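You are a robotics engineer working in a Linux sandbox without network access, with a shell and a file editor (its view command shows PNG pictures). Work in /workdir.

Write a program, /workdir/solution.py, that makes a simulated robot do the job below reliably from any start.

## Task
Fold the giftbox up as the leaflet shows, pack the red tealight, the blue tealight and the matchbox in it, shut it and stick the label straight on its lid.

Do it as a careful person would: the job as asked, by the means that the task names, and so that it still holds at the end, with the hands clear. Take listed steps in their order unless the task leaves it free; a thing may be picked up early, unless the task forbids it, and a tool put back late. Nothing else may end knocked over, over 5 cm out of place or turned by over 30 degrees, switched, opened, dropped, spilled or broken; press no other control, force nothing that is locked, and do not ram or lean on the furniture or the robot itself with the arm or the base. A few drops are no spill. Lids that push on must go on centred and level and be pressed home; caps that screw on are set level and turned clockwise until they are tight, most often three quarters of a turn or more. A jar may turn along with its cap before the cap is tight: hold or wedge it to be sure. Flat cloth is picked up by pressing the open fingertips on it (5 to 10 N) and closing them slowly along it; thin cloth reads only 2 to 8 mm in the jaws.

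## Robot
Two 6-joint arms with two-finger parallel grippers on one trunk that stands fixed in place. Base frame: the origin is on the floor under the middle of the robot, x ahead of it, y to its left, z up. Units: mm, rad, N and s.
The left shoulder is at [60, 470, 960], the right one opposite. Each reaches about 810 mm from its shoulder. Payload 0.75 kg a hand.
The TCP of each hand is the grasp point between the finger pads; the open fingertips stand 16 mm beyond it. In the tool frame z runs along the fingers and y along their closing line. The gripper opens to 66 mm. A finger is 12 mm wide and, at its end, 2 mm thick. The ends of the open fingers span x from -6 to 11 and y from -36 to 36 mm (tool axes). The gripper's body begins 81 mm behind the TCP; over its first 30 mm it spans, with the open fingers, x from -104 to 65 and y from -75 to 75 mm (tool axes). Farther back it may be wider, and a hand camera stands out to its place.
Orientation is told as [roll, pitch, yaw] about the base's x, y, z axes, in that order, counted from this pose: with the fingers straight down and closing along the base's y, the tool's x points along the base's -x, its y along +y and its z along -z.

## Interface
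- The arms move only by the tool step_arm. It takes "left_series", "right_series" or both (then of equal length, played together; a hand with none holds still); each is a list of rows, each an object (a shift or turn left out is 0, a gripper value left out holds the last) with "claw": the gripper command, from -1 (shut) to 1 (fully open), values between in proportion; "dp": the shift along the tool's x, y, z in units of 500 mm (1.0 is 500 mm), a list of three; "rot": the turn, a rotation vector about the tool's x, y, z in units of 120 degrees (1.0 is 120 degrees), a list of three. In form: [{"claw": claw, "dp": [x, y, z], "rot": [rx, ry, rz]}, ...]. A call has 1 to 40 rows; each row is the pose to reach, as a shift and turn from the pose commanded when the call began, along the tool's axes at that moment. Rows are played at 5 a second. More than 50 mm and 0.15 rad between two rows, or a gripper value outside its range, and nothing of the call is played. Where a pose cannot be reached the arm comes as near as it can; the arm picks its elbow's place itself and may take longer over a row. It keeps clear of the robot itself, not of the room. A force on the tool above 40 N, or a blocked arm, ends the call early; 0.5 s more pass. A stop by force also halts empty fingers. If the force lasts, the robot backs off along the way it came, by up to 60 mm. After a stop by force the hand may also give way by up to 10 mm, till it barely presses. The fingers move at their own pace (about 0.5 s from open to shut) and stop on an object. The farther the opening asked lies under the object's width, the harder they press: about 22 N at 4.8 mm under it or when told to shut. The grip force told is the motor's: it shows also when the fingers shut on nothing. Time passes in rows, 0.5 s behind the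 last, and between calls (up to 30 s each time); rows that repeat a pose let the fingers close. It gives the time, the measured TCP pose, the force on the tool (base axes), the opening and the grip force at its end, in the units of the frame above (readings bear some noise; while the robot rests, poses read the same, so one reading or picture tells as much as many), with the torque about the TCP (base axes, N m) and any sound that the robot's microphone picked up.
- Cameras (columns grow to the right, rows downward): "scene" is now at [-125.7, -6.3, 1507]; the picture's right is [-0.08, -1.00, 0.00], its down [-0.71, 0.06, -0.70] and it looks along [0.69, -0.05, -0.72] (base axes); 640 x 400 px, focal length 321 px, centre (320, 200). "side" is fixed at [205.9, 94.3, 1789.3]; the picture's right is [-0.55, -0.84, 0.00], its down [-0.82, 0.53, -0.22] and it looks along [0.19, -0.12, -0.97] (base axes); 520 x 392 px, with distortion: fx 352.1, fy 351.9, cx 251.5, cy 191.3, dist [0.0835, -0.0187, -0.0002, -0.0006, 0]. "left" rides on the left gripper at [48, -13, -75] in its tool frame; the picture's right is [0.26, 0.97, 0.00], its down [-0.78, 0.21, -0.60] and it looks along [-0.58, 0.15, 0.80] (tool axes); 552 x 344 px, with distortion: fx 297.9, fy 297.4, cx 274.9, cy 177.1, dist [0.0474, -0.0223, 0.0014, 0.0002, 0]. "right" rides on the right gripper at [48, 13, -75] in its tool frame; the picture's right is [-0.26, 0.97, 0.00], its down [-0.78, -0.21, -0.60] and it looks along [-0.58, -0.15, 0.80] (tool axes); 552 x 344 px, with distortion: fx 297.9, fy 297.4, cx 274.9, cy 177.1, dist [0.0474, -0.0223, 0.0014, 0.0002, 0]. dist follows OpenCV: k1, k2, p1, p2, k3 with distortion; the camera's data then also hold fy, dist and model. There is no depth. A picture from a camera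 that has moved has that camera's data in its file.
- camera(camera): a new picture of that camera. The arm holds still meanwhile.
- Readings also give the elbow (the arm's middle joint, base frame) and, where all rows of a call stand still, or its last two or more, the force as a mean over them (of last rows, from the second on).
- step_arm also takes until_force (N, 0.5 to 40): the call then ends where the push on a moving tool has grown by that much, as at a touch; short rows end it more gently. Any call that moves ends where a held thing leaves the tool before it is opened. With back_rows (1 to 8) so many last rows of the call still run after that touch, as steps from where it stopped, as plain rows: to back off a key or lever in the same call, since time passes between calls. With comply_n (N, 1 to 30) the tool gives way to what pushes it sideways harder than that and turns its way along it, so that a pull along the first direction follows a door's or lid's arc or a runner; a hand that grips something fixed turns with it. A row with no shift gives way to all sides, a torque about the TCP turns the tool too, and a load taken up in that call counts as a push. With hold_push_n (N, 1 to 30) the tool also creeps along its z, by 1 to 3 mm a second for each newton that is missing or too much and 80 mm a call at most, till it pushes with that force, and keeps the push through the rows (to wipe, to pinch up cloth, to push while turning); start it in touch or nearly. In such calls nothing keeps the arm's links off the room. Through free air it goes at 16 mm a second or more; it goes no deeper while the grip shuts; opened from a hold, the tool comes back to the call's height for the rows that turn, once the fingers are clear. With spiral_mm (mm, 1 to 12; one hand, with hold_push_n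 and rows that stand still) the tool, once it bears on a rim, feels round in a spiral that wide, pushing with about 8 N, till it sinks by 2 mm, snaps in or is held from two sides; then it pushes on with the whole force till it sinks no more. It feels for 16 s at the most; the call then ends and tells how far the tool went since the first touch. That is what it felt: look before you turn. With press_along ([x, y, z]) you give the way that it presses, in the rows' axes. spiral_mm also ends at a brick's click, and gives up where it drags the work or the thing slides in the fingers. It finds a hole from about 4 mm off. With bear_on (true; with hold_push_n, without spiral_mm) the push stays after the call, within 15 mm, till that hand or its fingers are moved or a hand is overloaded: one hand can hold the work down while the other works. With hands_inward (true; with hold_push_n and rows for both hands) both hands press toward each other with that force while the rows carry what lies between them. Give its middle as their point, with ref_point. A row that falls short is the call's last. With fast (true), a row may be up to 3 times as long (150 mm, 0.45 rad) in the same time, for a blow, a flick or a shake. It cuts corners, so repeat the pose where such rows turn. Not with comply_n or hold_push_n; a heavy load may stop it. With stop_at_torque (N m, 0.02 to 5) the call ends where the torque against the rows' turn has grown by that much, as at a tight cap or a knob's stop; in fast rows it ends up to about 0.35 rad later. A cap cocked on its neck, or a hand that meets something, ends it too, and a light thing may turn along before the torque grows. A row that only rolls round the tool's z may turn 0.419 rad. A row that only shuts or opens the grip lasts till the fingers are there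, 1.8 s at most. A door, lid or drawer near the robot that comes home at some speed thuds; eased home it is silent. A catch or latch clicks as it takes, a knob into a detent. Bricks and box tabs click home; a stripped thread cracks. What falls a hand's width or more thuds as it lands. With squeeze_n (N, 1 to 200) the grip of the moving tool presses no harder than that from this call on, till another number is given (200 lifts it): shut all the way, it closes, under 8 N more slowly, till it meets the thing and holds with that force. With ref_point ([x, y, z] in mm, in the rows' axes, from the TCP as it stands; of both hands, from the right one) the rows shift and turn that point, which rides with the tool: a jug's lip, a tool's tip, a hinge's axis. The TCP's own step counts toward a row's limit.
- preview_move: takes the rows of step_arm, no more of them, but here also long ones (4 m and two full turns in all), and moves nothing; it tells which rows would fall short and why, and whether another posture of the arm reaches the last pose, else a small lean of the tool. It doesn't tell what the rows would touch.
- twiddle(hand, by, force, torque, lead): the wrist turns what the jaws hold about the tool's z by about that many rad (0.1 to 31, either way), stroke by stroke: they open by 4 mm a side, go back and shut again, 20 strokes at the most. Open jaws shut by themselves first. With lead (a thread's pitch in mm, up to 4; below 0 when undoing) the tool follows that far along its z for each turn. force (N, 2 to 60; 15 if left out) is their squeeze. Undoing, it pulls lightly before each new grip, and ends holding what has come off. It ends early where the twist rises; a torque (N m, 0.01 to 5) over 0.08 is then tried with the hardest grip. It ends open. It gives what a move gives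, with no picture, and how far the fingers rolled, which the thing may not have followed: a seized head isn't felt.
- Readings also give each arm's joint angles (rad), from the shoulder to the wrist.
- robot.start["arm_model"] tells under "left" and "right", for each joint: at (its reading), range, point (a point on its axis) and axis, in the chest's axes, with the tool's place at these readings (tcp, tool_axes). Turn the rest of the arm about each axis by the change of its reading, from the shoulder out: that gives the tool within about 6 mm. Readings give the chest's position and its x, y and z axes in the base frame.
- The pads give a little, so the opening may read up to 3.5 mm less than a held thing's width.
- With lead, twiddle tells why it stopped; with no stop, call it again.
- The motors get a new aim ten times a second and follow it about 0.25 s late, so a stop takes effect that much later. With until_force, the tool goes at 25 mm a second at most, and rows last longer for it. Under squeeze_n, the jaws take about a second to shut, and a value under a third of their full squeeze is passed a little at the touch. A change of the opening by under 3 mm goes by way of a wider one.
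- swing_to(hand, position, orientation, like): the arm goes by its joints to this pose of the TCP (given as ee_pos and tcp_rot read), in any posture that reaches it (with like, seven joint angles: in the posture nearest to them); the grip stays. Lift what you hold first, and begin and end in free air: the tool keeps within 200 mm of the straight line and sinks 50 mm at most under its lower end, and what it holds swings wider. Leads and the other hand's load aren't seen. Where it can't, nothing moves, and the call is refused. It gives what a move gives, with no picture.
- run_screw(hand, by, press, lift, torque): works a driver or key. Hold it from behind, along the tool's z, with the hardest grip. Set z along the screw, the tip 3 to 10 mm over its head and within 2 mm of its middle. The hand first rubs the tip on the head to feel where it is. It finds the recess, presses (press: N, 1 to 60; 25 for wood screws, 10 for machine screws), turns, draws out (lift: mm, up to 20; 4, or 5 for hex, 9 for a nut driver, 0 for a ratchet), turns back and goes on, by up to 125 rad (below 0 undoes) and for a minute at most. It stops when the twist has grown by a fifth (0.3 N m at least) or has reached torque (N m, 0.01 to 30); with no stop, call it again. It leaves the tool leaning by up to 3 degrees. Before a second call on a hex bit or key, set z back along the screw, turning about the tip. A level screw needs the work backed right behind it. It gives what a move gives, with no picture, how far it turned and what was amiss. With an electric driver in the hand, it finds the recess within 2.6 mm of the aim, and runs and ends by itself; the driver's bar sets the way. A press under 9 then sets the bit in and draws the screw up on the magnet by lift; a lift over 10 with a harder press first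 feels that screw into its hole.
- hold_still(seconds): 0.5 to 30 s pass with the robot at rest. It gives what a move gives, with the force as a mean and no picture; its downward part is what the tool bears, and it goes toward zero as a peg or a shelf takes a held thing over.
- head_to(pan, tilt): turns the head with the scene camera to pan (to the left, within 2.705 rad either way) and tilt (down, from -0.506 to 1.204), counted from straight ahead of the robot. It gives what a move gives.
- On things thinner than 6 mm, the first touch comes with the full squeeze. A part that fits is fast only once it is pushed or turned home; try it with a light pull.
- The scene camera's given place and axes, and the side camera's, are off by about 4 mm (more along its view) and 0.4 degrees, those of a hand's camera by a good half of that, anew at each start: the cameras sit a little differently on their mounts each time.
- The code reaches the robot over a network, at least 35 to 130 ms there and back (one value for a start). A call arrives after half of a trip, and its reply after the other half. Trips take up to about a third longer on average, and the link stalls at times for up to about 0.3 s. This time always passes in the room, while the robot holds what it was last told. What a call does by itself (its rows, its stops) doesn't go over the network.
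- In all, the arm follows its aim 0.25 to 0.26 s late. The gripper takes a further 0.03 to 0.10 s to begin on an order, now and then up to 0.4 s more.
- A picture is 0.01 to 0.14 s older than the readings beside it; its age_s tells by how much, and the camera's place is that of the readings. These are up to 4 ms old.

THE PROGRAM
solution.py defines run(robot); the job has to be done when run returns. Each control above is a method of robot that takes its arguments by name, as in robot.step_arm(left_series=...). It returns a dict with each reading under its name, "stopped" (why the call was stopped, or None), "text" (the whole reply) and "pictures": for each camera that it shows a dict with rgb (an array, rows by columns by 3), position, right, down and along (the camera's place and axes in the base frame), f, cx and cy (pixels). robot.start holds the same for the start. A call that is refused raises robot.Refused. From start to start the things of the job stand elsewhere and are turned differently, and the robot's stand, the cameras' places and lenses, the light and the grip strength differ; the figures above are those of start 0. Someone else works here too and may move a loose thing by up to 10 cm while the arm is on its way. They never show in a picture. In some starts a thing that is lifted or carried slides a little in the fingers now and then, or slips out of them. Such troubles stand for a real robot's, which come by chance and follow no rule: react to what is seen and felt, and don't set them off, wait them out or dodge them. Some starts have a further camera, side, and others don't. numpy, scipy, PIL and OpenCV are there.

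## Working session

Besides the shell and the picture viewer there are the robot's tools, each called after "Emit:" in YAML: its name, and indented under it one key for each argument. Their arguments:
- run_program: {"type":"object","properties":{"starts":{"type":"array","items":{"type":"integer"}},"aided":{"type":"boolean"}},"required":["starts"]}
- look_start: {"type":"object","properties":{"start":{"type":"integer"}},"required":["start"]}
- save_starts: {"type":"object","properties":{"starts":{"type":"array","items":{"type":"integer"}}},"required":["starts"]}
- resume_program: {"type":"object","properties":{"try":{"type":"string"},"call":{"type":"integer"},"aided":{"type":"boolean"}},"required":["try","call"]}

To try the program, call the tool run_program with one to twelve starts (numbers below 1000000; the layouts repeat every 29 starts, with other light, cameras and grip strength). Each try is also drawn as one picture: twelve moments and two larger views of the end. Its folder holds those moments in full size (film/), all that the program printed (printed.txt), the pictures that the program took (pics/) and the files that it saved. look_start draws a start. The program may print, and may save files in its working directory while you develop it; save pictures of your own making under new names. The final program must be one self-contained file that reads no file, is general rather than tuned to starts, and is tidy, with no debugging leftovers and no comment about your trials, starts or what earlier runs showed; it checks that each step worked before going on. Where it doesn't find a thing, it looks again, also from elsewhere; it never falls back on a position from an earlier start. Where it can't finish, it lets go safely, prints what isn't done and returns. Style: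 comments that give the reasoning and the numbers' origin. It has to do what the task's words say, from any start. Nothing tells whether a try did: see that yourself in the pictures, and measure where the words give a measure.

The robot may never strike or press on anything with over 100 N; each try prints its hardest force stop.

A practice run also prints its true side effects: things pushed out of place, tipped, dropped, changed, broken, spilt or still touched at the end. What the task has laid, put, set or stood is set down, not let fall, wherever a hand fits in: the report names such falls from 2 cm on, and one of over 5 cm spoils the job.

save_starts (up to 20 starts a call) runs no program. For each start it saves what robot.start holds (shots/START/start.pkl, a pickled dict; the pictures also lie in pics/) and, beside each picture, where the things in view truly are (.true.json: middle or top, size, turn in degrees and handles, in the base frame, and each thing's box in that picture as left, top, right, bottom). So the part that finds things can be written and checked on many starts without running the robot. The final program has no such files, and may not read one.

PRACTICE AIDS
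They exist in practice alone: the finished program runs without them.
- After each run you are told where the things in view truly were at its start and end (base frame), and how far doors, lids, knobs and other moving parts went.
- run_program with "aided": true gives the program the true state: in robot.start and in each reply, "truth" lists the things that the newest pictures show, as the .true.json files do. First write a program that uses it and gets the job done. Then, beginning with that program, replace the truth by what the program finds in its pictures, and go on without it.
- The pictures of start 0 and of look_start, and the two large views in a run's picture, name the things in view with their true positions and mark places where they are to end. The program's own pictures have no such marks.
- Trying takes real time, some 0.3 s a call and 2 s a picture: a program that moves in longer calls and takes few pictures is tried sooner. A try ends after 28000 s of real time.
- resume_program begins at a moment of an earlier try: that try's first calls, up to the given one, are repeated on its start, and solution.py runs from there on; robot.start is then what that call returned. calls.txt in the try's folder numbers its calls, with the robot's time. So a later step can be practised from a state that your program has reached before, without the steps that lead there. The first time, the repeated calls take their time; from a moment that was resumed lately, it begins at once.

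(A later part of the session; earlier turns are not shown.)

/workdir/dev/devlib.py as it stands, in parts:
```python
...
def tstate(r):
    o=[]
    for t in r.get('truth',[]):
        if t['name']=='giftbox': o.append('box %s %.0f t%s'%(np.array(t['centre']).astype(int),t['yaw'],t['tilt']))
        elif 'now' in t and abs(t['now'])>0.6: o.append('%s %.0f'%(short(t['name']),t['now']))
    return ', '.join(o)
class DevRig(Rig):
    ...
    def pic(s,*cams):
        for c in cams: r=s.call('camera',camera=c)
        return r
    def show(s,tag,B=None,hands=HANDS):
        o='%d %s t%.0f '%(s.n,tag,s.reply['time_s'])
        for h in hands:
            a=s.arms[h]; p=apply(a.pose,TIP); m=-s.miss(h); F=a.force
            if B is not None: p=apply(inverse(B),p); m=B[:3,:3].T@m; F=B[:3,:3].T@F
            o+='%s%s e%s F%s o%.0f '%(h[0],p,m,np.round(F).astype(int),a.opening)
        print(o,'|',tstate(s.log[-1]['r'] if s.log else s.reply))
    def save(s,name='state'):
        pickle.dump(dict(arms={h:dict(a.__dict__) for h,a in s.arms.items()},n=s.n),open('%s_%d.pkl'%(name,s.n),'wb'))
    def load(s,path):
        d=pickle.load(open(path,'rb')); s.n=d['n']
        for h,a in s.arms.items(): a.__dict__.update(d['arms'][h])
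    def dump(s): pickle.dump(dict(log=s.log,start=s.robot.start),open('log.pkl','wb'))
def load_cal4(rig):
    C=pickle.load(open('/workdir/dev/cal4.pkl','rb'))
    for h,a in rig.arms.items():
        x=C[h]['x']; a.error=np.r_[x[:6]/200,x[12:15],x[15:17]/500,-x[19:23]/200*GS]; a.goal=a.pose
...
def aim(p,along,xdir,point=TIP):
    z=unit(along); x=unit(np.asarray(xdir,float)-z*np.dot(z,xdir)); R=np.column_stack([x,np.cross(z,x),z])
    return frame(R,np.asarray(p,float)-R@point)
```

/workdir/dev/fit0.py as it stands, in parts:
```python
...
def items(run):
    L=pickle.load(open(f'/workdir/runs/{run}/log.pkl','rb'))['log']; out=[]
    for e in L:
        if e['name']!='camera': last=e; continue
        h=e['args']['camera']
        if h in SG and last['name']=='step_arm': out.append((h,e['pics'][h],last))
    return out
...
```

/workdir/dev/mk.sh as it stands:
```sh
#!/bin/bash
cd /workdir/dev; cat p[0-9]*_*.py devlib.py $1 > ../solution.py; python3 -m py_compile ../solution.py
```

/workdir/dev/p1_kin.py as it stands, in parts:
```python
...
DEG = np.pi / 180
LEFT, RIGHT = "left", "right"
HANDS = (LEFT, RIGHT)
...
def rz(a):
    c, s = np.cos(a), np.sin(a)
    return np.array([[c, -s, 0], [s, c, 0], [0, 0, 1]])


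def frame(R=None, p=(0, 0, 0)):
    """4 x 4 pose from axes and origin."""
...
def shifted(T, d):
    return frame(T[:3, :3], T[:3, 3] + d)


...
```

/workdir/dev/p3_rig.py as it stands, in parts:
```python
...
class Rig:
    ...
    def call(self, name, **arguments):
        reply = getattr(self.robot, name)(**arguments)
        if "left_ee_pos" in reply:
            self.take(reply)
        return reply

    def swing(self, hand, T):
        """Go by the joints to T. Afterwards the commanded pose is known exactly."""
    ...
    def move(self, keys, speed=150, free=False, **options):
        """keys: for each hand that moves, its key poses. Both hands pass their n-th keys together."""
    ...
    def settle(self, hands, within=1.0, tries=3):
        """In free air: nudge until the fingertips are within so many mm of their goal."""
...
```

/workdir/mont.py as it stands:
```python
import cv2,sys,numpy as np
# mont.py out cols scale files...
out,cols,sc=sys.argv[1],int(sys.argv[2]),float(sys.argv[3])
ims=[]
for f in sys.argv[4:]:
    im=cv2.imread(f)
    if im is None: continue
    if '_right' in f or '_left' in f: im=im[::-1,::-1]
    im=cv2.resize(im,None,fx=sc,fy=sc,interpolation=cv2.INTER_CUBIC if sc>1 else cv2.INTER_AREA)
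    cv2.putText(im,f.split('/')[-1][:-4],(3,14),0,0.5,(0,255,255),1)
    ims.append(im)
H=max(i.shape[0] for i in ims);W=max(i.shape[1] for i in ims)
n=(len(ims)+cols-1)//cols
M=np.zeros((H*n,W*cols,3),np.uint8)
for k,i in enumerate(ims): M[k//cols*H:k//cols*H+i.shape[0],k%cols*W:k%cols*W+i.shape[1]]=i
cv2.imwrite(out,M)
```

```bash
cd /workdir/dev; cat e5.py; cat fit0.py; cat util.py; cat cal4.py
```

```text
def run(robot):
    g=DevRig(robot); load_cal4(g); B=frame(rz(-90*DEG),(339,-50,748))
    g.swing(RIGHT,B@aim((200,0,200),(0,0,-1),(0,-1,0)))
    # left hand, tool x = -X  -> tool y = z cross x = +Y ; inner finger is +y
    IN=np.array([4.5,33,16.])
    def P(y,z,roll,x=-60): return B@aim((x,y,z),(0,-np.sin(roll*DEG),-np.cos(roll*DEG)),(-1,0,0),IN)
    print(g.arms[LEFT].reading_for(P(-36,0,0)),g.arms[LEFT].reading_for(P(-36,0,50)))
    g.swing(LEFT,P(-36,80,0))
    g.move({LEFT:[P(-36,14,-1.5)]},free=True); g.settle([LEFT]); g.show('above',B,[LEFT])
    g.move({LEFT:[P(-36,0,-1.5)]},speed=30); g.show('down',B,[LEFT]); g.pic('left'); g.save()
    def Q(y,z,roll,op,x=-60): return B@aim((x,y,z),(0,-np.sin(roll*DEG),-np.cos(roll*DEG)),(-1,0,0),np.array([4.5,op/2,16]))
    g.move({LEFT:[(Q(-36,0,-1.5,o),o/33-1) for o in(62,58,56)]},speed=20,squeeze_n=3); g.show('pinch',B,[LEFT]); print(g.reply['left_grasp_force'])
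    g.move({LEFT:[(Q(-36,0,-1.5,56),45/33-1)]*3},speed=20); g.show('pinch',B,[LEFT]); print(g.reply['left_grasp_force']); g.pic('left')
    for th in(15,30,45,60,75):
        e=np.array([10+47*np.cos(th*DEG),47*np.sin(th*DEG)]); op=np.linalg.norm(e); ph=np.arctan2(e[1],e[0])/DEG
        g.move({LEFT:[(Q(-36,0,min(ph,55),op),40/33-1)]},speed=60); g.show('lift %d'%th,B,[LEFT]); print(g.reply['left_grasp_force'])
        if th in(30,75): g.pic('left')
    g.save()
    g.move({LEFT:[(g.arms[LEFT].goal,1)]*3}); g.show('open',B,[LEFT]); g.pic('left')
    g.call('hold_still',seconds=5); g.show('wait',B,[LEFT])
    g.dump()
from util import *
from base0 import *
from scipy.optimize import least_squares
from scipy import ndimage as ni
HALF=np.array([(0,-82.5),(4,-83.3),(7.4,-85.6),(9.7,-89),(10.5,-93),(113,-93),(113,-91.5),(132,-90.5),(155.5,-76),(155.5,-52),(151,-48),(116,-48),(116,-47),(163,-47),(163,-44.5),(213,-41),(213,-11),(215,-10),(215,10),(213,11),(213,41),(163,44.5),(163,47),(116,47),(116,48),(151,48),(155.5,52),(155.5,76),(132,90.5),(113,91.5),(108,93),(108,95),(118,98),(128,105),(138,116),(147,133),(147,165),(108,178),(108,183),(104,183),(104,208),(102,215),(98,221),(93,224),(86,225),(0,225)],float)
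SLOT=np.array([(109.3,-11),(113.3,-11),(113.3,11),(109.3,11)])
def sdf(half,slot):
    S=5; W,H=600*S,500*S
    m=np.zeros((H,W),np.uint8)
    P=np.vstack([half,half[::-1]*[-1,1]])
    f=lambda P:np.round((P+[300,200])*S*16).astype(np.int32)
    cv2.fillPoly(m,[f(P)],1,shift=4); cv2.fillPoly(m,[f(slot)],0,shift=4);cv2.fillPoly(m,[f(slot*[-1,1])],0,shift=4)
    D=(cv2.distanceTransform(1-m,cv2.DIST_L2,5)-cv2.distanceTransform(m,cv2.DIST_L2,5))/S
    D=cv2.GaussianBlur(D,(0,0),1.2)
    return lambda X,Y:ni.map_coordinates(D,[(Y+200)*S,(X+300)*S],order=1,mode='nearest')
def rays(c,uv):
    K=np.array([[c['f'],0,c['cx']],[0,c.get('fy',c['f']),c['cy']],[0,0,1]])
    x=cv2.undistortPoints(np.asarray(uv,float).reshape(-1,1,2),K,np.array(c.get('dist',np.zeros(5)),float)).reshape(-1,2)
    return np.c_[x,np.ones(len(x))]
def edges(c):
    im=cv2.GaussianBlur(c['rgb'].astype(np.float32),(0,0),.6); r,g,b=im.transpose(2,0,1)
    pink=(r>1.12*g)&(r>95)&(b>.8*g); green=(g>1.15*r)&(g>1.05*b)&(g>40)
    k=np.ones((7,7),np.uint8)
    nearg=cv2.dilate(cv2.erode(green.astype(np.uint8),np.ones((2,2),np.uint8)),np.ones((9,9),np.uint8))>0; nearp=cv2.dilate(pink.astype(np.uint8),np.ones((5,5),np.uint8))>0
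    gx=cv2.Sobel(r,cv2.CV_32F,1,0)/8; gy=cv2.Sobel(r,cv2.CV_32F,0,1)/8; m=np.hypot(gx,gy)
    v,u=np.nonzero(nearg&nearp&(m>10)); n=np.c_[gx[v,u],gy[v,u]]/m[v,u][:,None]
    s=lambda t:ni.map_coordinates(m,[v+t*n[:,1],u+t*n[:,0]],order=1)
    a,b_,c_=s(-1),s(0),s(1); ok=(b_>a)&(b_>=c_)&(u>4)&(v>4)&(u<im.shape[1]-5)&(v<im.shape[0]-5)
    t=.5*(a-c_)/(a-2*b_+c_-1e-9)
    ins=ni.map_coordinates(pink.astype(float),[v+3*n[:,1],u+3*n[:,0]],order=0)>0
    out=np.maximum(*[ni.map_coordinates(green.astype(float),[v-t_*n[:,1],u-t_*n[:,0]],order=0) for t_ in(3,5)])>0
    ok&=ins&out
    return (np.c_[u,v]+t[:,None]*n)[ok]
def camRT(c): return np.array([c['right'],c['down'],c['along']]).T,np.array(c['position'],float)
def onplane(R,p,ray,z=750):
    d=ray@R.T; t=(z-p[2])/np.minimum(d[:,2],-.05); P=p+d*t[:,None]
    return -(P[:,1]+50),P[:,0]-339,t
def fit(c,D,tcp):
    uv=edges(c); ray=rays(c,uv); R,p=camRT(c)
    def pose(x): Q=expR(x[:3]/200); return Q@R,tcp+Q@(p-tcp)+x[3:]
    def res(x,w):
        X,Y,t=onplane(*pose(x),ray); return np.r_[D(X,Y)*150/t,x*w]
    x=np.zeros(6)
    for sc,w in((8,1),(3,.3),(1,.1),(.4,.01)):
        o=least_squares(res,x,args=(w,),loss='cauchy',f_scale=sc,diff_step=None,jac=lambda x,w:np.array([(res(x+e,w)-res(x-e,w))/.2 for e in np.eye(6)*.1]).T); x=o.x
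    r=res(x,0)[:-6]; cov=np.linalg.inv(o.jac.T@o.jac)
    return dict(x=x,pose=pose(x),uv=uv,ray=ray,inl=np.mean(abs(r)<.8),med=np.median(abs(r)),sd=np.sqrt(np.diag(cov)))
def items(run):
    L=pickle.load(open(f'/workdir/runs/{run}/log.pkl','rb'))['log']; out=[]
    for e in L:
        if e['name']!='camera': last=e; continue
        h=e['args']['camera']
        if h in SG and last['name']=='step_arm': out.append((h,e['pics'][h],last))
    return out
if __name__=='__main__':
    D=sdf(HALF,SLOT); res=[]
    for h,c,last in items('005_start4'):
        f=fit(c,D,np.array(last['r'][h+'_ee_pos'])); res.append((h,c,last,f))
        print(h,len(f['uv']),'inl %.2f med %.2f'%(f['inl'],f['med']),'rot',np.round(np.degrees(f['x'][:3]/200),1),'dp',np.round(f['x'][3:],1),np.round(f['sd'],1))
    pickle.dump(res,open('f0.pkl','wb'))
    S=4
    X,Y=np.meshgrid(np.arange(0,230*S)/S,np.arange(235*S,-100*S,-1)/S); acc=np.zeros(X.shape+(3,)); W=np.zeros(X.shape)
    for h,c,last,f in res:
        if f['inl']<.55 or f['sd'].max()>3: continue
        R,p=f['pose']; c2=dict(c,position=p,right=R[:,0],down=R[:,1],along=R[:,2])
        for s in(1,-1):
            P=np.stack([339+Y,-50-s*X,X*0+750],-1); uv=proj(c2,P).astype(np.float32); dist=(P-p)@R[:,2]
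            im=cv2.remap(c['rgb'],uv[...,0],uv[...,1],cv2.INTER_LINEAR).astype(float)
            fm=cv2.erode((cv2.morphologyEx(c['rgb'][:,:,1],cv2.MORPH_CLOSE,np.ones((9,9),np.uint8))>68).astype(np.uint8),np.ones((7,7),np.uint8))
            w=cv2.remap(fm,uv[...,0],uv[...,1],cv2.INTER_NEAREST)*(dist>50)*(abs(p[2]-750)/np.maximum(np.linalg.norm(P-p,axis=-1),50)**2*150)**4
            acc+=im*w[...,None];W+=w
    im=(acc/(W[...,None]+1e-12)).astype(np.uint8)
    for q in HALF: cv2.circle(im,(int(q[0]*S),int((235-q[1])*S)),1,(255,255,0),-1)
    cv2.imwrite('/workdir/pics/a.png',im[:,:,::-1])
import cv2,json,glob,pickle,numpy as np
def loadpic(path):
    c=json.load(open(path[:-4]+'.json')); c['rgb']=cv2.imread(path)[:,:,::-1].copy(); return c
def proj(c,P):
    P=np.asarray(P,float); R=np.array([c['right'],c['down'],c['along']]); q=(P-np.array(c['position']))@R.T
    x=q[...,0]/q[...,2]; y=q[...,1]/q[...,2]
    if 'dist' in c:
        k1,k2,p1,p2,k3=c['dist']; r=x*x+y*y; g=1+r*(k1+r*(k2+r*k3))
        x,y=x*g+2*p1*x*y+p2*(r+2*x*x),y*g+p1*(r+2*y*y)+2*p2*x*y
    return np.stack([x*c['f']+c['cx'],y*c.get('fy',c['f'])+c['cy']],-1)
def truth(i):
    T={}
    for f in sorted(glob.glob(f'/workdir/shots/{i}/pics/*.true.json')):
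        for t in json.load(open(f))['things']: T.setdefault(t['name'],t)
    return T
from fit0 import *
import fit0
exec(open('fit1.py').read().split("for h in SG:")[0].split("D=sdf(HALF,SLOT)")[1])
np.set_printoptions(linewidth=200,suppress=True,precision=2)
res=pickle.load(open('f0.pkl','rb')); D=sdf(HALF,SLOT)
def tfk(h,q,x):
    p,R=fk(h,q+x[:6]/200+x[18:24]*grav(h,q)/200); S=np.array([60,-470.*SG[h],960]); Q=expR([x[15]/500,x[16]/500,0])
    return S+Q@(p-S)+x[12:15],Q@R
if __name__=='__main__':
  out={}
  for h in SG:
    it=[]
    for hh,c,last,f in res:
        if hh!=h or f['sd'].max()>3: continue
        r=last['r']; p=np.array(r[h+'_ee_pos']);R=Rrpy(r[h+'_tcp_rot']); q=ik(h,p,R); Rc,pc=camRT(c)
        X,Y,t=onplane(*f['pose'],f['ray']); ok=abs(D(X,Y)*150/t)<.8
        it.append(dict(q=q,ray=f['ray'][ok][::4],Rm=R.T@Rc,f=f))
    Rm=Rot.from_matrix([i['Rm'] for i in it]).mean().as_matrix(); pm=np.array([48,13*SG[h],-74.6])
    def pose(x,i):
        p,R=tfk(h,i['q'],x); return R@expR(x[6:9]/200)@Rm,p+R@(pm+x[9:12])
    def resid(x):
        o=[]
        for i in it:
            X,Y,t=onplane(*pose(x,i),i['ray']); o.append(D(X,Y)*150/t)
        return np.concatenate(o)
    sig=np.r_[[10]*6,[.6]*3,[1.2]*3,[8]*3,[3]*2,.01,.01,.3,.5,1,1,.01]
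    F=lambda z:np.r_[resid(z),z/sig*2]
    z=np.zeros(24)
    for sc in(10,2,1): z=least_squares(F,z,loss='soft_l1',f_scale=sc,jac=lambda z:np.array([(F(z+e)-F(z))/.05 for e in np.eye(len(z))*.05]).T,max_nfev=12).x
    print(h,resid(z).std(),np.degrees(z[:9]/200),z[9:]); out[h]=dict(x=z,Rm=expR(z[6:9]/200)@Rm,pm=pm+z[9:12])
    print(np.array([resid(z)[0]]),[round(float(np.std(D(*onplane(*pose(z,i),i['ray'])[:2]))),1) for i in it])
  pickle.dump(out,open('cal4.pkl','wb'))
```

```bash
cd /workdir; ls runs/010_start4 runs/010_start4/pics; cat runs/010_start4/printed.txt; python3 mont.py pics/a.png 2 1 runs/010_start4/pics/*left.png; ls start0/pics
```

```text
runs/010_start4:
calls.txt
film
film.png
log.pkl
pics
printed.txt
solution.py
state_17.pkl
state_7.pkl

runs/010_start4/pics:
000_left.json
000_left.png
000_right.json
000_right.png
000_scene.json
000_scene.png
000_side.json
000_side.png
008_left.json
008_left.png
012_left.json
012_left.png
015_left.json
015_left.png
020_left.json
020_left.png
022_left.json
022_left.png
[ 1.2  0.8  1.3 -0.1  1.1 -0.5] [ 0.9  1.4  0.2  0.6  2.1 -0.6]
5 above t6 l[-59.4 -68.2  12.9] e[ 0.6  0.7 -0.3] F[-1 -1 -1] o66  | box [339 -50 749] -90 t0
6 down t8 l[-55.7 -68.1   1.8] e[4.3 0.9 2.7] F[0 0 5] o66  | box [339 -50 749] -90 t0
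8 pinch t9 l[-56.7 -65.8   1.5] e[ 3.3 -1.8  2.2] F[-5 -3  3] o56  | box [339 -50 749] -90 t0
0.0
9 pinch t10 l[-56.9 -66.2   1.6] e[ 3.1 -2.2  2.4] F[2 0 9] o48  | box [341 -50 749] -90 t0
8.2
11 lift 15 t12 l[-57.5 -63.8   6.8] e[ 2.5 -0.1  0.7] F[-5 -3  1] o41  | box [342 -50 749] -90 t0
0.0
12 lift 30 t14 l[-58.  -60.1  12.4] e[2.  1.3 0.6] F[-6 -4  1] o41  | box [342 -50 749] -90 t0
0.1
14 lift 45 t15 l[-57.8 -56.7  17.8] e[2.2 0.9 1.2] F[-7 -7  2] o41  | box [342 -50 749] -90 t0
0.0
   TEXT 15 left hand out of reach, approached as far as the arm can: row 2 (row 2: joint 2 at its end (1 is at the shoulder); short by 3.0 mm and 0.087 rad)
15 lift 60 t16 l[-58.7 -57.7  18.2] e[ 1.3 -5.  -2.2] F[-4 -4  2] o41  | box [342 -50 749] -90 t0
0.0
16 lift 75 t17 l[-65.9 -61.5  19.2] e[ -5.9 -11.   -1.5] F[2 1 0] o41  | box [342 -50 749] -90 t0
0.0
18 open t18 l[-65.7 -65.7  25. ] e[ -5.7 -15.3   4.3] F[-3 -4  6] o65  | box [343 -50 749] -90 t0
20 wait t24 l[-65.6 -65.6  25. ] e[ -5.6 -15.2   4.3] F[-3 -3  7] o65  | box [343 -50 749] -90 t0
000_left.json
000_left.png
000_right.json
000_right.png
000_scene.json
000_scene.png
000_side.json
000_side.png
```

View /workdir/pics/a.png

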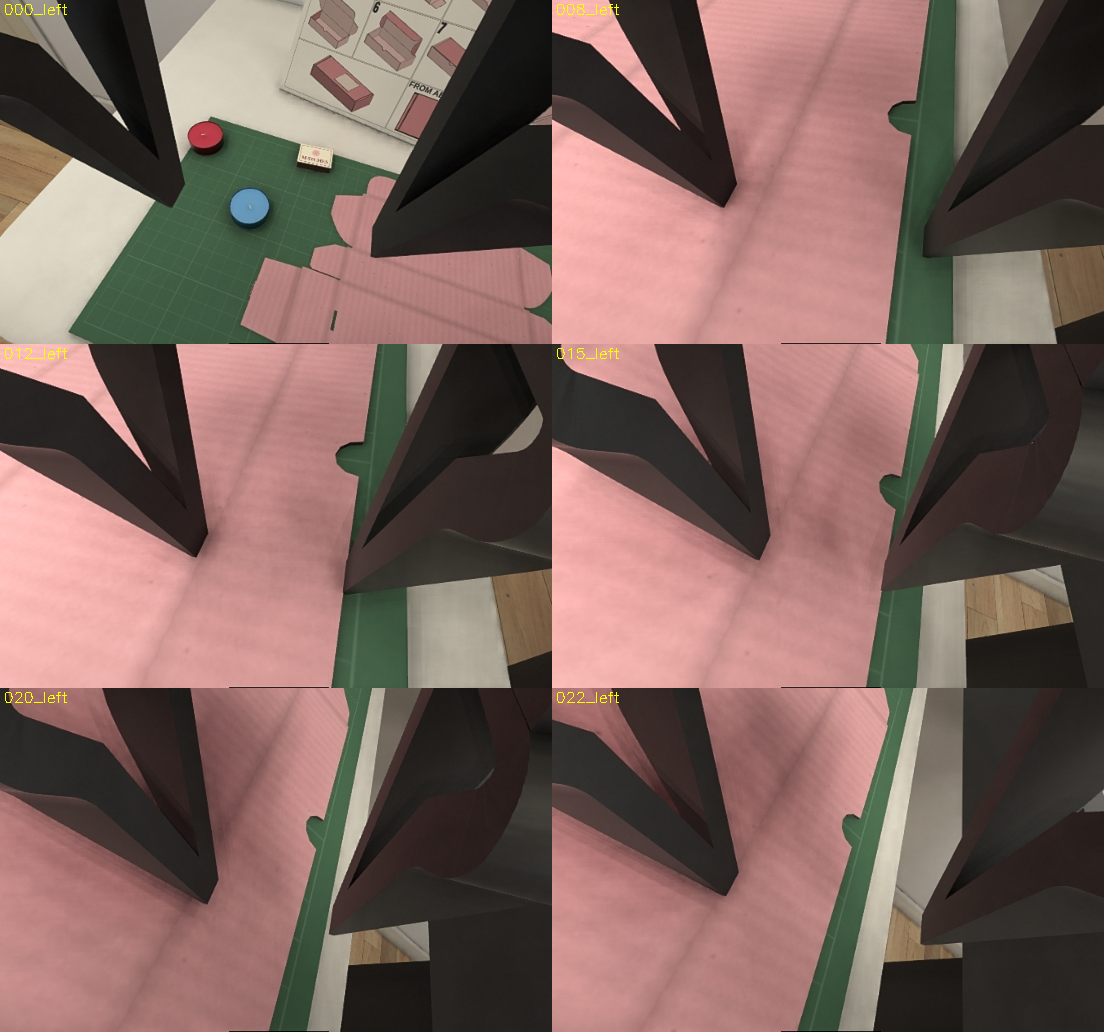

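Emit:
look_start:
  start: 4

```text
time_s: 0.0
left_ee_pos: [320.8, 150.9, 1065.0]
left_tcp_rot: [0.015, 0.014, -0.002]
left_contact_force: [0.4, -0.6, 0.7]
left_torque: [0.01, 0.01, 0.0]
left_opening: 65.8
left_grasp_force: 0.1
left_joint angles: [0.885, 0.197, 0.0, 1.299, 0.0, 1.667, 0.883]
left_elbow: [133.2, 378.8, 1243.8]
right_ee_pos: [320.5, -148.0, 1050.1]
right_tcp_rot: [-0.017, 0.012, 0.003]
right_contact_force: [-0.8, 0.3, 0.3]
right_torque: [0.0, 0.01, 0.01]
right_opening: 66.3
right_grasp_force: 0.2
right_joint angles: [0.89, 0.202, 0.0, 1.342, 0.0, 1.618, 0.887]
right_elbow: [136.8, -376.8, 1240.7]
chest position: [-0.2, -0.0, 959.9]
chest axes: [[1.0, 0.0, 0.0], [0.0, 1.0, 0.0], [0.0, 0.0, 1.0]]
head pan, tilt: [0.086, 0.89]
pictures: runs/011_start4/pics/000_scene.png, runs/011_start4/pics/000_right.png, runs/011_start4/pics/000_left.png, runs/011_start4/pics/000_side.png
```

```bash
cd /workdir; python3 mont.py pics/a.png 2 1.3 runs/011_start4/pics/000_scene.png runs/011_start4/pics/000_side.png; cat shots/4/pics/000_scene.true.json | python3 -c "
import json,sys
for t in json.load(sys.stdin)['things']: print({k:v for k,v in t.items() if k not in('box',)})"
```

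```text
{'name': 'giftbox', 'centre': [339.0, -50.0, 749.0], 'size': [231.0, 92.0, 2.0], 'yaw': -90.0, 'tilt': 0, 'foot_top_z': [748.0, 750.0]}
{'name': 'red tealight', 'centre': [524.0, 319.0, 759.0], 'size': [55.0, 55.0, 22.0], 'yaw': 113.0, 'tilt': 0, 'foot_top_z': [748.0, 770.0]}
{'name': 'giftbox inside', 'top': [343.0, -50.0, 750.0], 'size': [192.0, 66.0], 'yaw': -90.0}
{'name': 'blue tealight', 'centre': [434.0, 207.0, 759.0], 'size': [55.0, 55.0, 22.0], 'yaw': -144.0, 'tilt': 0, 'foot_top_z': [748.0, 770.0]}
{'name': 'matchbox', 'centre': [553.0, 144.0, 756.0], 'size': [53.0, 36.0, 16.0], 'yaw': -83.0, 'tilt': 0, 'foot_top_z': [748.0, 764.0]}
{'name': 'label', 'centre': [393.0, -355.0, 823.0], 'size': [75.0, 62.0, 0.0], 'yaw': -90.0, 'tilt': 0, 'foot_top_z': [823.0, 824.0]}
{'name': 'giftbox right outer wall', 'centre': [339.0, -189.0, 749.0], 'moves': 'turns', 'axis': [-1.0, 0.0, 0.0], 'pivot': [339.0, -166.0, 749.0], 'now': 0.0, 'shut_open': [90.0, 0.0]}
{'name': 'giftbox right front ear', 'centre': [271.0, -183.0, 749.0], 'handles': [[275.0, -197.0, 749.0]], 'moves': 'turns', 'axis': [-1.0, 0.0, 0.0], 'pivot': [269.0, -163.0, 749.0], 'now': -0.0, 'shut_open': [90.0, 0.0]}
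{'name': 'giftbox right wall top', 'centre': [339.0, -215.0, 749.0], 'moves': 'turns', 'axis': [-1.0, 0.0, 0.0], 'pivot': [339.0, -213.0, 749.0], 'now': -0.0, 'shut_open': [90.0, 0.0]}
{'name': 'giftbox right back ear', 'centre': [407.0, -183.0, 749.0], 'handles': [[403.0, -197.0, 749.0]], 'moves': 'turns', 'axis': [-1.0, 0.0, 0.0], 'pivot': [409.0, -163.0, 749.0], 'now': 0.0, 'shut_open': [90.0, 0.0]}
{'name': 'giftbox right inner wall', 'centre': [339.0, -240.0, 749.0], 'handles': [[339.0, -256.0, 749.0]], 'moves': 'turns', 'axis': [-1.0, 0.0, 0.0], 'pivot': [339.0, -218.0, 749.0], 'now': -0.0, 'shut_open': [90.0, 0.0]}
{'name': 'giftbox front wall', 'centre': [270.0, -50.0, 749.0], 'moves': 'turns', 'axis': [0.0, 1.0, 0.0], 'pivot': [293.0, -50.0, 749.0], 'now': 0.0, 'shut_open': [90.0, 0.0]}
{'name': 'giftbox left inner wall', 'centre': [339.0, 140.0, 749.0], 'handles': [[339.0, 156.0, 749.0]], 'moves': 'turns', 'axis': [1.0, 0.0, 0.0], 'pivot': [339.0, 118.0, 749.0], 'now': -0.0, 'shut_open': [90.0, 0.0]}
{'name': 'giftbox left wall top', 'centre': [339.0, 115.0, 749.0], 'moves': 'turns', 'axis': [1.0, 0.0, 0.0], 'pivot': [339.0, 113.0, 749.0], 'now': -0.0, 'shut_open': [90.0, 0.0]}
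{'name': 'giftbox left outer wall', 'centre': [339.0, 89.0, 749.0], 'moves': 'turns', 'axis': [1.0, 0.0, 0.0], 'pivot': [339.0, 66.0, 749.0], 'now': 0.0, 'shut_open': [90.0, 0.0]}
{'name': 'giftbox left front ear', 'centre': [271.0, 83.0, 749.0], 'handles': [[275.0, 97.0, 749.0]], 'moves': 'turns', 'axis': [1.0, 0.0, 0.0], 'pivot': [269.0, 63.0, 749.0], 'now': -0.0, 'shut_open': [90.0, 0.0]}
```

View /workdir/pics/a.png

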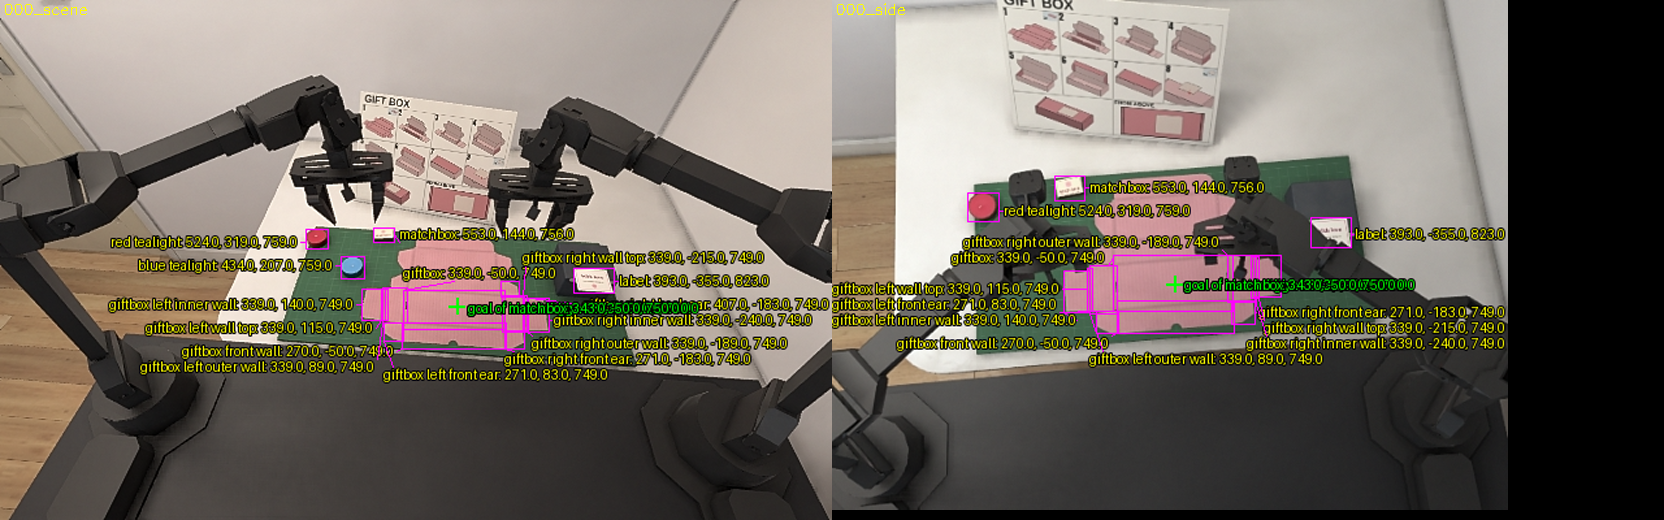

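```bash
cd /workdir/dev; cat > e6.py <<'E'
def run(robot):
    g=DevRig(robot); load_cal4(g); B=frame(rz(-90*DEG),(339,-50,748))
    OUT=np.array([4.5,33,16.])
    def P(x,z,roll=12,y=-20): return B@aim((x,y,z),(np.sin(roll*DEG),0,-np.cos(roll*DEG)),(0,-1,0),OUT)
    def H(z): return B@aim((30,0,z),(-.4,0.1,-1),(0,-1,0))
    g.swing(LEFT,P(-222,80)); g.swing(RIGHT,H(80))
    g.move({LEFT:[P(-222,12)],RIGHT:[(H(12),-1)]},free=True); g.settle(HANDS); g.show('above',B)
    g.move({LEFT:[P(-222,-1)],RIGHT:[H(-3)]},speed=30); g.show('down',B)
    g.move({LEFT:[P(-206,-1)]},speed=20); g.show('push',B); g.pic('left')
    for th in(5,10,20,30,45,60,75,90):
        r=91
        g.move({LEFT:[P(-116-r*np.cos(th*DEG),r*np.sin(th*DEG)-1)]},speed=50); g.show('lift %d'%th,B)
        if th in(20,60): g.pic('left')
        if th in(30,60): g.save()
    g.save(); g.pic('scene')
    g.move({LEFT:[P(-200,100)]},speed=80); g.show('off',B)
    g.call('hold_still',seconds=5); g.show('wait',B,[LEFT]); g.pic('scene')
    g.dump()
E
./mk.sh e6.py
```

```text
(no output)
```

Emit:
run_program:
  starts: [4]
  aided: true

```text
start 4: the program ran to its end; ended at 27 s after 23 calls; force stops 0; side effects: giftbox is still touched; picture: runs/012_start4/film.png
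truly, at the start (base frame, mm): giftbox middle [339.0, -50.0, 749.0], turned -90.0 degrees; red tealight middle [524.0, 319.0, 759.0], turned 113.0 degrees; giftbox inside top [343.0, -50.0, 750.0], turned -90.0 degrees; blue tealight middle [434.0, 207.0, 759.0], turned -144.0 degrees; matchbox middle [553.0, 144.0, 756.0], turned -83.0 degrees; label middle [393.0, -355.0, 823.0], turned -90.0 degrees; giftbox right outer wall middle [339.0, -189.0, 749.0], turned to 0.0 degrees (shut 90.0, open 0.0); giftbox right front ear middle [271.0, -183.0, 749.0], turned to -0.0 degrees (shut 90.0, open 0.0); giftbox right wall top middle [339.0, -215.0, 749.0], turned to -0.0 degrees (shut 90.0, open 0.0); giftbox right back ear middle [407.0, -183.0, 749.0], turned to 0.0 degrees (shut 90.0, open 0.0); giftbox right inner wall middle [339.0, -240.0, 749.0], turned to -0.0 degrees (shut 90.0, open 0.0); giftbox front wall middle [270.0, -50.0, 749.0], turned to 0.0 degrees (shut 90.0, open 0.0); giftbox left inner wall middle [339.0, 140.0, 749.0], turned to -0.0 degrees (shut 90.0, open 0.0); giftbox left wall top middle [339.0, 115.0, 749.0], turned to -0.0 degrees (shut 90.0, open 0.0); giftbox left outer wall middle [339.0, 89.0, 749.0], turned to 0.0 degrees (shut 90.0, open 0.0); giftbox left front ear middle [271.0, 83.0, 749.0], turned to -0.0 degrees (shut 90.0, open 0.0)
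truly, at the end (base frame, mm): giftbox middle [340.0, -49.0, 749.0], turned -90.0 degrees; red tealight middle [524.0, 319.0, 759.0], turned 113.0 degrees; giftbox inside top [344.0, -49.0, 750.0], turned -90.0 degrees; blue tealight middle [434.0, 207.0, 759.0], turned -144.0 degrees; matchbox middle [553.0, 144.0, 756.0], turned -83.0 degrees; label middle [393.0, -355.0, 823.0], turned -90.0 degrees; green project board middle [404.0, -50.0, 744.0], turned -90.0 degrees; giftbox back wall middle [409.0, -49.0, 749.0], turned to 0.0 degrees (shut 90.0, open 0.0); giftbox front wall middle [271.0, -49.0, 749.0], turned to 0.2 degrees (shut 90.0, open 0.0); giftbox right outer wall middle [340.0, -188.0, 749.0], turned to 0.0 degrees (shut 90.0, open 0.0); giftbox right back ear middle [407.0, -182.0, 749.0], turned to 0.0 degrees (shut 90.0, open 0.0); giftbox left wall top middle [340.0, 116.0, 750.0], turned to 1.2 degrees (shut 90.0, open 0.0); giftbox left inner wall middle [340.0, 141.0, 751.0], turned to 1.3 degrees (shut 90.0, open 0.0); giftbox right front ear middle [272.0, -182.0, 749.0], turned to 0.0 degrees (shut 90.0, open 0.0); giftbox left outer wall middle [340.0, 90.0, 749.0], turned to 0.7 degrees (shut 90.0, open 0.0); giftbox right wall top middle [340.0, -214.0, 749.0], turned to -0.0 degrees (shut 90.0, open 0.0)
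truly, parts that move: giftbox right outer wall turns from 90 (shut) to 0 (open) degrees: 0 at the start, 0 to 0 on the way, 0 at the end; giftbox right front ear turns from 90 (shut) to 0 (open) degrees: -0 at the start, -0 to -0 on the way, 0 at the end; giftbox right wall top turns from 90 (shut) to 0 (open) degrees: -0 at the start, -0 to -0 on the way, -0 at the end; giftbox right back ear turns from 90 (shut) to 0 (open) degrees: 0 at the start, 0 to 0 on the way, 0 at the end; giftbox right inner wall turns from 90 (shut) to 0 (open) degrees: -0 at the start, -0 to -0 on the way, -0 at the end; giftbox front wall turns from 90 (shut) to 0 (open) degrees: 0 at the start, 0 to 0.2 on the way, 0.2 at the end; giftbox left inner wall turns from 90 (shut) to 0 (open) degrees: -0 at the start, -0 to 1.3 on the way, 1.3 at the end; giftbox left wall top turns from 90 (shut) to 0 (open) degrees: -0 at the start, -0 to 1.3 on the way, 1.2 at the end
6 above t8 l[-189.8  -20.2   19. ] e[-0.  -0.2  0.1] F[ 3  2 -2] o66 r[29.2  1.3 12.7] e[-0.8  1.3  0.7] F[ 1  0 -3] o0  | box [339 -50 749] -90 t0
7 down t9 l[-188.6  -19.1    7.8] e[1.2 0.9 1.9] F[ 0 -1  6] o66 r[28.4 -0.7  4. ] e[-1.6 -0.7  7. ] F[ 9 -5 16] o0  | box [339 -50 749] -90 t0
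8 push t10 l[-180.8  -16.     7.4] e[-7.1  4.   1.5] F[-11  -4   9] o66 r[28.3 -0.4  3.9] e[-1.7 -0.4  6.9] F[ 8 -5 16] o0  | box [339 -50 749] -90 t0
10 lift 5 t11 l[-180.8  -15.9   11. ] e[-6.4  4.1 -2.7] F[-4  1 -3] o66 r[28.3 -0.4  3.9] e[-1.7 -0.4  6.9] F[ 9 -6 16] o0  | box [339 -50 749] -90 t0, Lout 2
11 lift 10 t12 l[-171.6  -19.2   22.9] e[1.8 0.8 1.3] F[ 0  0 -4] o66 r[28.2 -0.4  4. ] e[-1.8 -0.4  7. ] F[ 8 -4 15] o0  | box [339 -50 749] -90 t0, Lwall top 1, Lin 1, Lout 1
12 lift 20 t13 l[-168.7  -18.1   37.9] e[0.6 1.9 0.9] F[-1  1 -4] o66 r[28.1 -0.4  4. ] e[-1.9 -0.4  7. ] F[ 9 -5 14] o0  | box [339 -50 749] -90 t0, Lwall top 1, Lin 1, Lout 1
14 lift 30 t14 l[-162.7  -19.    51.9] e[-0.2  1.   0.5] F[ 0  1 -3] o66 r[28.  -0.4  4. ] e[-2.  -0.4  7. ] F[ 8 -5 15] o0  | box [339 -50 749] -90 t0, Lwall top 1, Lin 1, Lout 1
15 lift 45 t15 l[-148.3  -19.    70.7] e[-0.2  1.   0.5] F[ 0  2 -3] o66 r[28.  -0.2  4. ] e[-2.  -0.2  7. ] F[ 8 -5 15] o0  | box [339 -50 749] -90 t0, Lout 1, Lwall top 1, Lin 1
16 lift 60 t16 l[-129.9  -19.4   85.2] e[-0.7  0.6  0.5] F[-3 -1  0] o66 r[27.9 -0.2  4. ] e[-2.1 -0.2  7. ] F[ 8 -5 15] o0  | box [339 -50 749] -90 t0, Lout 1, Lwall top 1, Lin 1
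18 lift 75 t18 l[-107.7  -19.2   94.3] e[-0.5  0.8  0.6] F[-3 -2  0] o66 r[27.8 -0.2  4. ] e[-2.2 -0.2  7. ] F[ 8 -5 15] o0  | box [339 -49 749] -90 t0, Lout 1, Lwall top 1
19 lift 90 t19 l[-83.9 -19.3  97.3] e[-0.1  0.7  0.4] F[-4 -2  0] o66 r[27.7 -0.2  4. ] e[-2.3 -0.2  7. ] F[ 7 -5 14] o0  | box [340 -49 749] -90 t0, Lout 1, Lwall top 1
21 off t21 l[-167.4  -20.3  106.5] e[ 0.3 -0.3 -0.3] F[5 3 0] o66 r[27.6 -0.1  4. ] e[-2.4 -0.1  7. ] F[ 8 -4 15] o0  | box [340 -49 749] -90 t0, Lwall top 1, Lin 1, Lout 1
22 wait t27 l[-168.3  -20.6  106.7] e[-0.6 -0.6 -0.2] F[ 4  3 -1] o66  | box [340 -49 749] -90 t0, Lwall top 1, Lin 1, Lout 1
```

```bash
cd /workdir/runs/012_start4; cat calls.txt | cut -c1-100; ls . pics; cd /workdir; python3 mont.py pics/a.png 2 1 runs/012_start4/pics/0[01][1-9]_left.png runs/012_start4/pics/010_left.png runs/012_start4/pics/02*_scene.png
```

```text
1 1.7 s swing_to
2 3.6 s swing_to
3 4.9 s step_arm
4 5.9 s step_arm
5 6.8 s step_arm
6 7.8 s step_arm
7 9.0 s step_arm
8 10.4 s step_arm
9 10.4 s camera
10 11.2 s step_arm
11 12.0 s step_arm
12 13.0 s step_arm
13 13.1 s camera
14 14.0 s step_arm
15 15.2 s step_arm
16 16.4 s step_arm
17 16.5 s camera
18 17.6 s step_arm
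19 19.0 s step_arm
20 19.2 s camera
21 21.0 s step_arm
22 26.6 s hold_still
23 26.7 s camera
.:
calls.txt
film
film.png
log.pkl
pics
printed.txt
solution.py
state_14.pkl
state_17.pkl
state_19.pkl

pics:
000_left.json
000_left.png
000_right.json
000_right.png
000_scene.json
000_scene.png
000_side.json
000_side.png
010_left.json
010_left.png
015_left.json
015_left.png
020_left.json
020_left.png
023_scene.json
023_scene.png
027_scene.json
027_scene.png
```

```bash
cd /workdir/dev; sed -i "s/abs(t\['now'\])>0.6: o.append('%s %.0f'%(short(t\['name'\]),t\['now'\]))/abs(t['now'])>0.35: o.append(('%s %.0f' if abs(t['now'])>9 else '%s %.1f')%(short(t['name']),t['now']))/" devlib.py
sed -i "s/    return ', '.join(o)/    return ', '.join(sorted(o))/" devlib.py
cat > e7.py <<'E'
def run(robot):
    g=DevRig(robot); load_cal4(g); B=frame(rz(-90*DEG),(339,-50,748))
    OUT=np.array([4.5,33,16.])
    def P(x,z,roll=12,y=-20): return B@aim((x,y,z),(np.sin(roll*DEG),0,-np.cos(roll*DEG)),(0,-1,0),OUT)
    def H(z): return B@aim((30,0,z),(-.4,0.1,-1),(0,-1,0))
    g.swing(LEFT,P(-222,80)); g.swing(RIGHT,H(80))
    g.move({LEFT:[P(-222,12)],RIGHT:[(H(12),-1)]},free=True); g.settle(HANDS)
    g.move({LEFT:[P(-222,-.5)],RIGHT:[H(-2)]},speed=30); g.show('down',B)
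    g.move({LEFT:[P(-207,-.5)]},speed=20); g.show('push',B,[LEFT])
    for z in(1,3,5,7):
        g.move({LEFT:[P(-207,z)]},speed=20); g.show('lift %d'%z,B,[LEFT])
    g.move({LEFT:[P(-222,7)]},speed=40); g.show('back',B,[LEFT])
    g.move({LEFT:[P(-222,7,30),P(-222,-.5,30)]},speed=60); g.show('down',B,[LEFT]); g.pic('left')
    g.move({LEFT:[P(-203,-.5,30)]},speed=20); g.show('under',B,[LEFT]); g.pic('left'); g.save()
    for th in(10,20,30):
        r=86
        g.move({LEFT:[P(-116-r*np.cos(th*DEG),r*np.sin(th*DEG)-1,30)]},speed=50); g.show('lift %d'%th,B,[LEFT])
    g.save(); g.pic('left')
    g.move({LEFT:[P(-225,43,30)]},speed=80); g.show('off',B,[LEFT])
    g.call('hold_still',seconds=5); g.show('wait',B,[LEFT]); g.pic('left'); g.save()
    g.dump()
E
./mk.sh e7.py
```

```text
(no output)
```

Emit:
run_program:
  starts: [4]
  aided: true

```text
start 4: the program ran to its end; ended at 28 s after 24 calls; force stops 0; side effects: giftbox is still touched; picture: runs/013_start4/film.png
truly, at the start (base frame, mm): giftbox middle [339.0, -50.0, 749.0], turned -90.0 degrees; red tealight middle [524.0, 319.0, 759.0], turned 113.0 degrees; giftbox inside top [343.0, -50.0, 750.0], turned -90.0 degrees; blue tealight middle [434.0, 207.0, 759.0], turned -144.0 degrees; matchbox middle [553.0, 144.0, 756.0], turned -83.0 degrees; label middle [393.0, -355.0, 823.0], turned -90.0 degrees; giftbox right outer wall middle [339.0, -189.0, 749.0], turned to 0.0 degrees (shut 90.0, open 0.0); giftbox right front ear middle [271.0, -183.0, 749.0], turned to -0.0 degrees (shut 90.0, open 0.0); giftbox right wall top middle [339.0, -215.0, 749.0], turned to -0.0 degrees (shut 90.0, open 0.0); giftbox right back ear middle [407.0, -183.0, 749.0], turned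 to 0.0 degrees (shut 90.0, open 0.0); giftbox right inner wall middle [339.0, -240.0, 749.0], turned to -0.0 degrees (shut 90.0, open 0.0); giftbox front wall middle [270.0, -50.0, 749.0], turned to 0.0 degrees (shut 90.0, open 0.0); giftbox left inner wall middle [339.0, 140.0, 749.0], turned to -0.0 degrees (shut 90.0, open 0.0); giftbox left wall top middle [339.0, 115.0, 749.0], turned to -0.0 degrees (shut 90.0, open 0.0); giftbox left outer wall middle [339.0, 89.0, 749.0], turned to 0.0 degrees (shut 90.0, open 0.0); giftbox left front ear middle [271.0, 83.0, 749.0], turned to -0.0 degrees (shut 90.0, open 0.0)
truly, at the end (base frame, mm): giftbox middle [340.0, -49.0, 749.0], turned -90.0 degrees; red tealight middle [524.0, 319.0, 759.0], turned 113.0 degrees; giftbox inside top [344.0, -49.0, 750.0], turned -90.0 degrees; blue tealight middle [434.0, 207.0, 759.0], turned -144.0 degrees; matchbox middle [553.0, 144.0, 756.0], turned -83.0 degrees; label middle [393.0, -355.0, 823.0], turned -90.0 degrees; giftbox left inner wall middle [341.0, 141.0, 756.0], turned to 0.3 degrees (shut 90.0, open 0.0); green project board middle [404.0, -50.0, 744.0], turned -90.0 degrees; giftbox back wall middle [410.0, -50.0, 749.0], turned to 0.1 degrees (shut 90.0, open 0.0); giftbox left wall top middle [341.0, 116.0, 754.0], turned to 0.1 degrees (shut 90.0, open 0.0); giftbox front wall middle [271.0, -49.0, 749.0], turned to 0.0 degrees (shut 90.0, open 0.0); giftbox left outer wall middle [341.0, 90.0, 751.0], turned to 5.2 degrees (shut 90.0, open 0.0); giftbox right outer wall middle [339.0, -189.0, 749.0], turned to 0.0 degrees (shut 90.0, open 0.0); giftbox left front ear middle [273.0, 84.0, 749.0], turned to 0.0 degrees (shut 90.0, open 0.0); giftbox right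 back ear middle [407.0, -183.0, 749.0], turned to 0.0 degrees (shut 90.0, open 0.0); giftbox right front ear middle [272.0, -182.0, 749.0], turned to 0.0 degrees (shut 90.0, open 0.0)
truly, parts that move: giftbox right outer wall turns from 90 (shut) to 0 (open) degrees: 0 at the start, 0 to 0 on the way, 0 at the end; giftbox right front ear turns from 90 (shut) to 0 (open) degrees: -0 at the start, -0 to -0 on the way, 0 at the end; giftbox right wall top turns from 90 (shut) to 0 (open) degrees: -0 at the start, -0 to -0 on the way, -0 at the end; giftbox right back ear turns from 90 (shut) to 0 (open) degrees: 0 at the start, 0 to 0 on the way, 0 at the end; giftbox right inner wall turns from 90 (shut) to 0 (open) degrees: -0 at the start, -0 to -0 on the way, -0 at the end; giftbox front wall turns from 90 (shut) to 0 (open) degrees: 0 at the start, 0 to 0 on the way, 0 at the end; giftbox left inner wall turns from 90 (shut) to 0 (open) degrees: -0 at the start, -0 to 8.4 on the way, 0.3 at the end; giftbox left wall top turns from 90 (shut) to 0 (open) degrees: -0 at the start, -0 to 9.3 on the way, 0.1 at the end
7 down t9 l[-188.9  -20.     7.9] e[0.8 0.  1.5] F[-2 -1  6] o66 r[29.1 -0.3  4.1] e[-0.9 -0.3  6.1] F[ 8 -5 14] o0  | box [339 -50 749] -90 t0
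8 push t10 l[-180.6  -16.7    7.6] e[-5.9  3.3  1.2] F[-10  -4   8] o66  | box [339 -50 749] -90 t0
9 lift 1 t11 l[-180.6  -16.3    7.5] e[-5.8  3.7 -0.4] F[-10  -4   5] o66  | box [339 -50 749] -90 t0
10 lift 3 t12 l[-180.6  -16.4    7.2] e[-5.9  3.6 -2.6] F[-4  1 -3] o66  | box [339 -50 749] -90 t0
11 lift 5 t13 l[-180.5  -16.5    9. ] e[-5.7  3.5 -2.9] F[-4  1 -3] o66  | Lout 1.1, box [339 -50 749] -90 t0
12 lift 7 t13 l[-180.6  -16.7   10.9] e[-5.9  3.3 -3. ] F[-5  2 -4] o66  | Lout 2.3, box [339 -50 749] -90 t0
13 back t14 l[-189.8  -20.9   14.5] e[-0.1 -0.9  0.7] F[ 4  3 -2] o66  | Lin 0.6, Lout 0.8, Lwall top 0.8, box [339 -50 749] -90 t0
14 down t16 l[-193.   -19.4   18.7] e[0.4 0.6 2.7] F[-2 -2  9] o66  | Lin 0.6, Lout 0.8, Lwall top 0.8, box [339 -50 749] -90 t0
16 under t18 l[-177.3  -13.3   18.7] e[-2.9  6.7  2.7] F[-7 -2 10] o66  | Lin 2.4, Lout 4.9, Lwall top 2.7, box [340 -50 749] -90 t0
18 lift 10 t19 l[-172.2  -18.1   31.7] e[-0.   1.9  1.2] F[ 0  0 -3] o66  | Lin 5.8, Lout 10, Lwall top 6.4, box [340 -50 749] -90 t0
19 lift 20 t20 l[-168.4  -18.8   45.5] e[-0.2  1.2  0.6] F[-1  0 -4] o66  | Lin 7.1, Lout 16, Lwall top 7.9, box [340 -50 749] -90 t0
20 lift 30 t21 l[-162.3  -18.9   58.2] e[-0.4  1.1 -0.3] F[ 0  0 -4] o66  | Lin 8.4, Lout 24, Lwall top 9, box [340 -50 749] -90 t0
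22 off t23 l[-196.5  -21.5   60.7] e[-0.1 -1.5  1.2] F[ 2  3 -2] o66  | Lout 5.2, box [340 -50 749] -90 t0
23 wait t28 l[-197.1  -21.3   60.9] e[-0.6 -1.3  1.4] F[ 2  3 -2] o66  | Lout 5.2, box [340 -49 749] -90 t0
```

```bash
cd /workdir/dev; ls ../runs/013_start4/*.pkl; cat > e8.py <<'E'
def run(robot):
    g=DevRig(robot); g.load('/workdir/runs/013_start4/state_20.pkl'); B=frame(rz(-90*DEG),(340,-50,748))
    OUT=np.array([4.5,33,16.])
    def P(x,z,roll=12,y=-10): return B@aim((x,y,z),(np.sin(roll*DEG),0,-np.cos(roll*DEG)),(0,-1,0),OUT)
    def A(th,r,roll=30): return P(-116-r*np.cos(th*DEG),r*np.sin(th*DEG),roll)
    g.move({RIGHT:[shifted(g.arms[RIGHT].goal,[0,0,0])]})
    at=30
    for top in(45,60,75,90):
        g.move({LEFT:[A(t,82) for t in np.arange(at+7.5,top+1,7.5)]},speed=100); g.show('max %d'%top,B,[LEFT])
        at=top-45+7.5
        g.move({LEFT:[A(t,82) for t in np.arange(top-7.5,at-1,-7.5)]},speed=100); g.show('  back %d'%at,B,[LEFT])
    g.move({LEFT:[A(t,82) for t in np.arange(at+7.5,91,7.5)]},speed=100); g.show('max',B,[LEFT])
    g.call('hold_still',seconds=10); g.show('held',B,[LEFT])
    g.move({LEFT:[A(t,82) for t in np.arange(82.5,14,-7.5)]},speed=100); g.show('back',B,[LEFT])
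    g.call('hold_still',seconds=10); g.show('free',B,[LEFT]); g.save()
    g.move({LEFT:[A(t,82) for t in np.arange(22.5,76,7.5)]+[A(85,42,35)]},speed=100); g.show('low',B,[LEFT])
    for top in(105,120,135):
        g.move({LEFT:[A(top-15,42,35),A(top-3,42,35)]},speed=100); g.show('max %d'%top,B,[LEFT])
        g.move({LEFT:[A(top-30,42,35),A(top-55,42,35)]},speed=100); g.show('  back',B,[LEFT])
    g.pic('scene'); g.save()
    g.dump()
E
./mk.sh e8.py
```

```text
../runs/013_start4/log.pkl
../runs/013_start4/state_17.pkl
../runs/013_start4/state_20.pkl
../runs/013_start4/state_24.pkl
```

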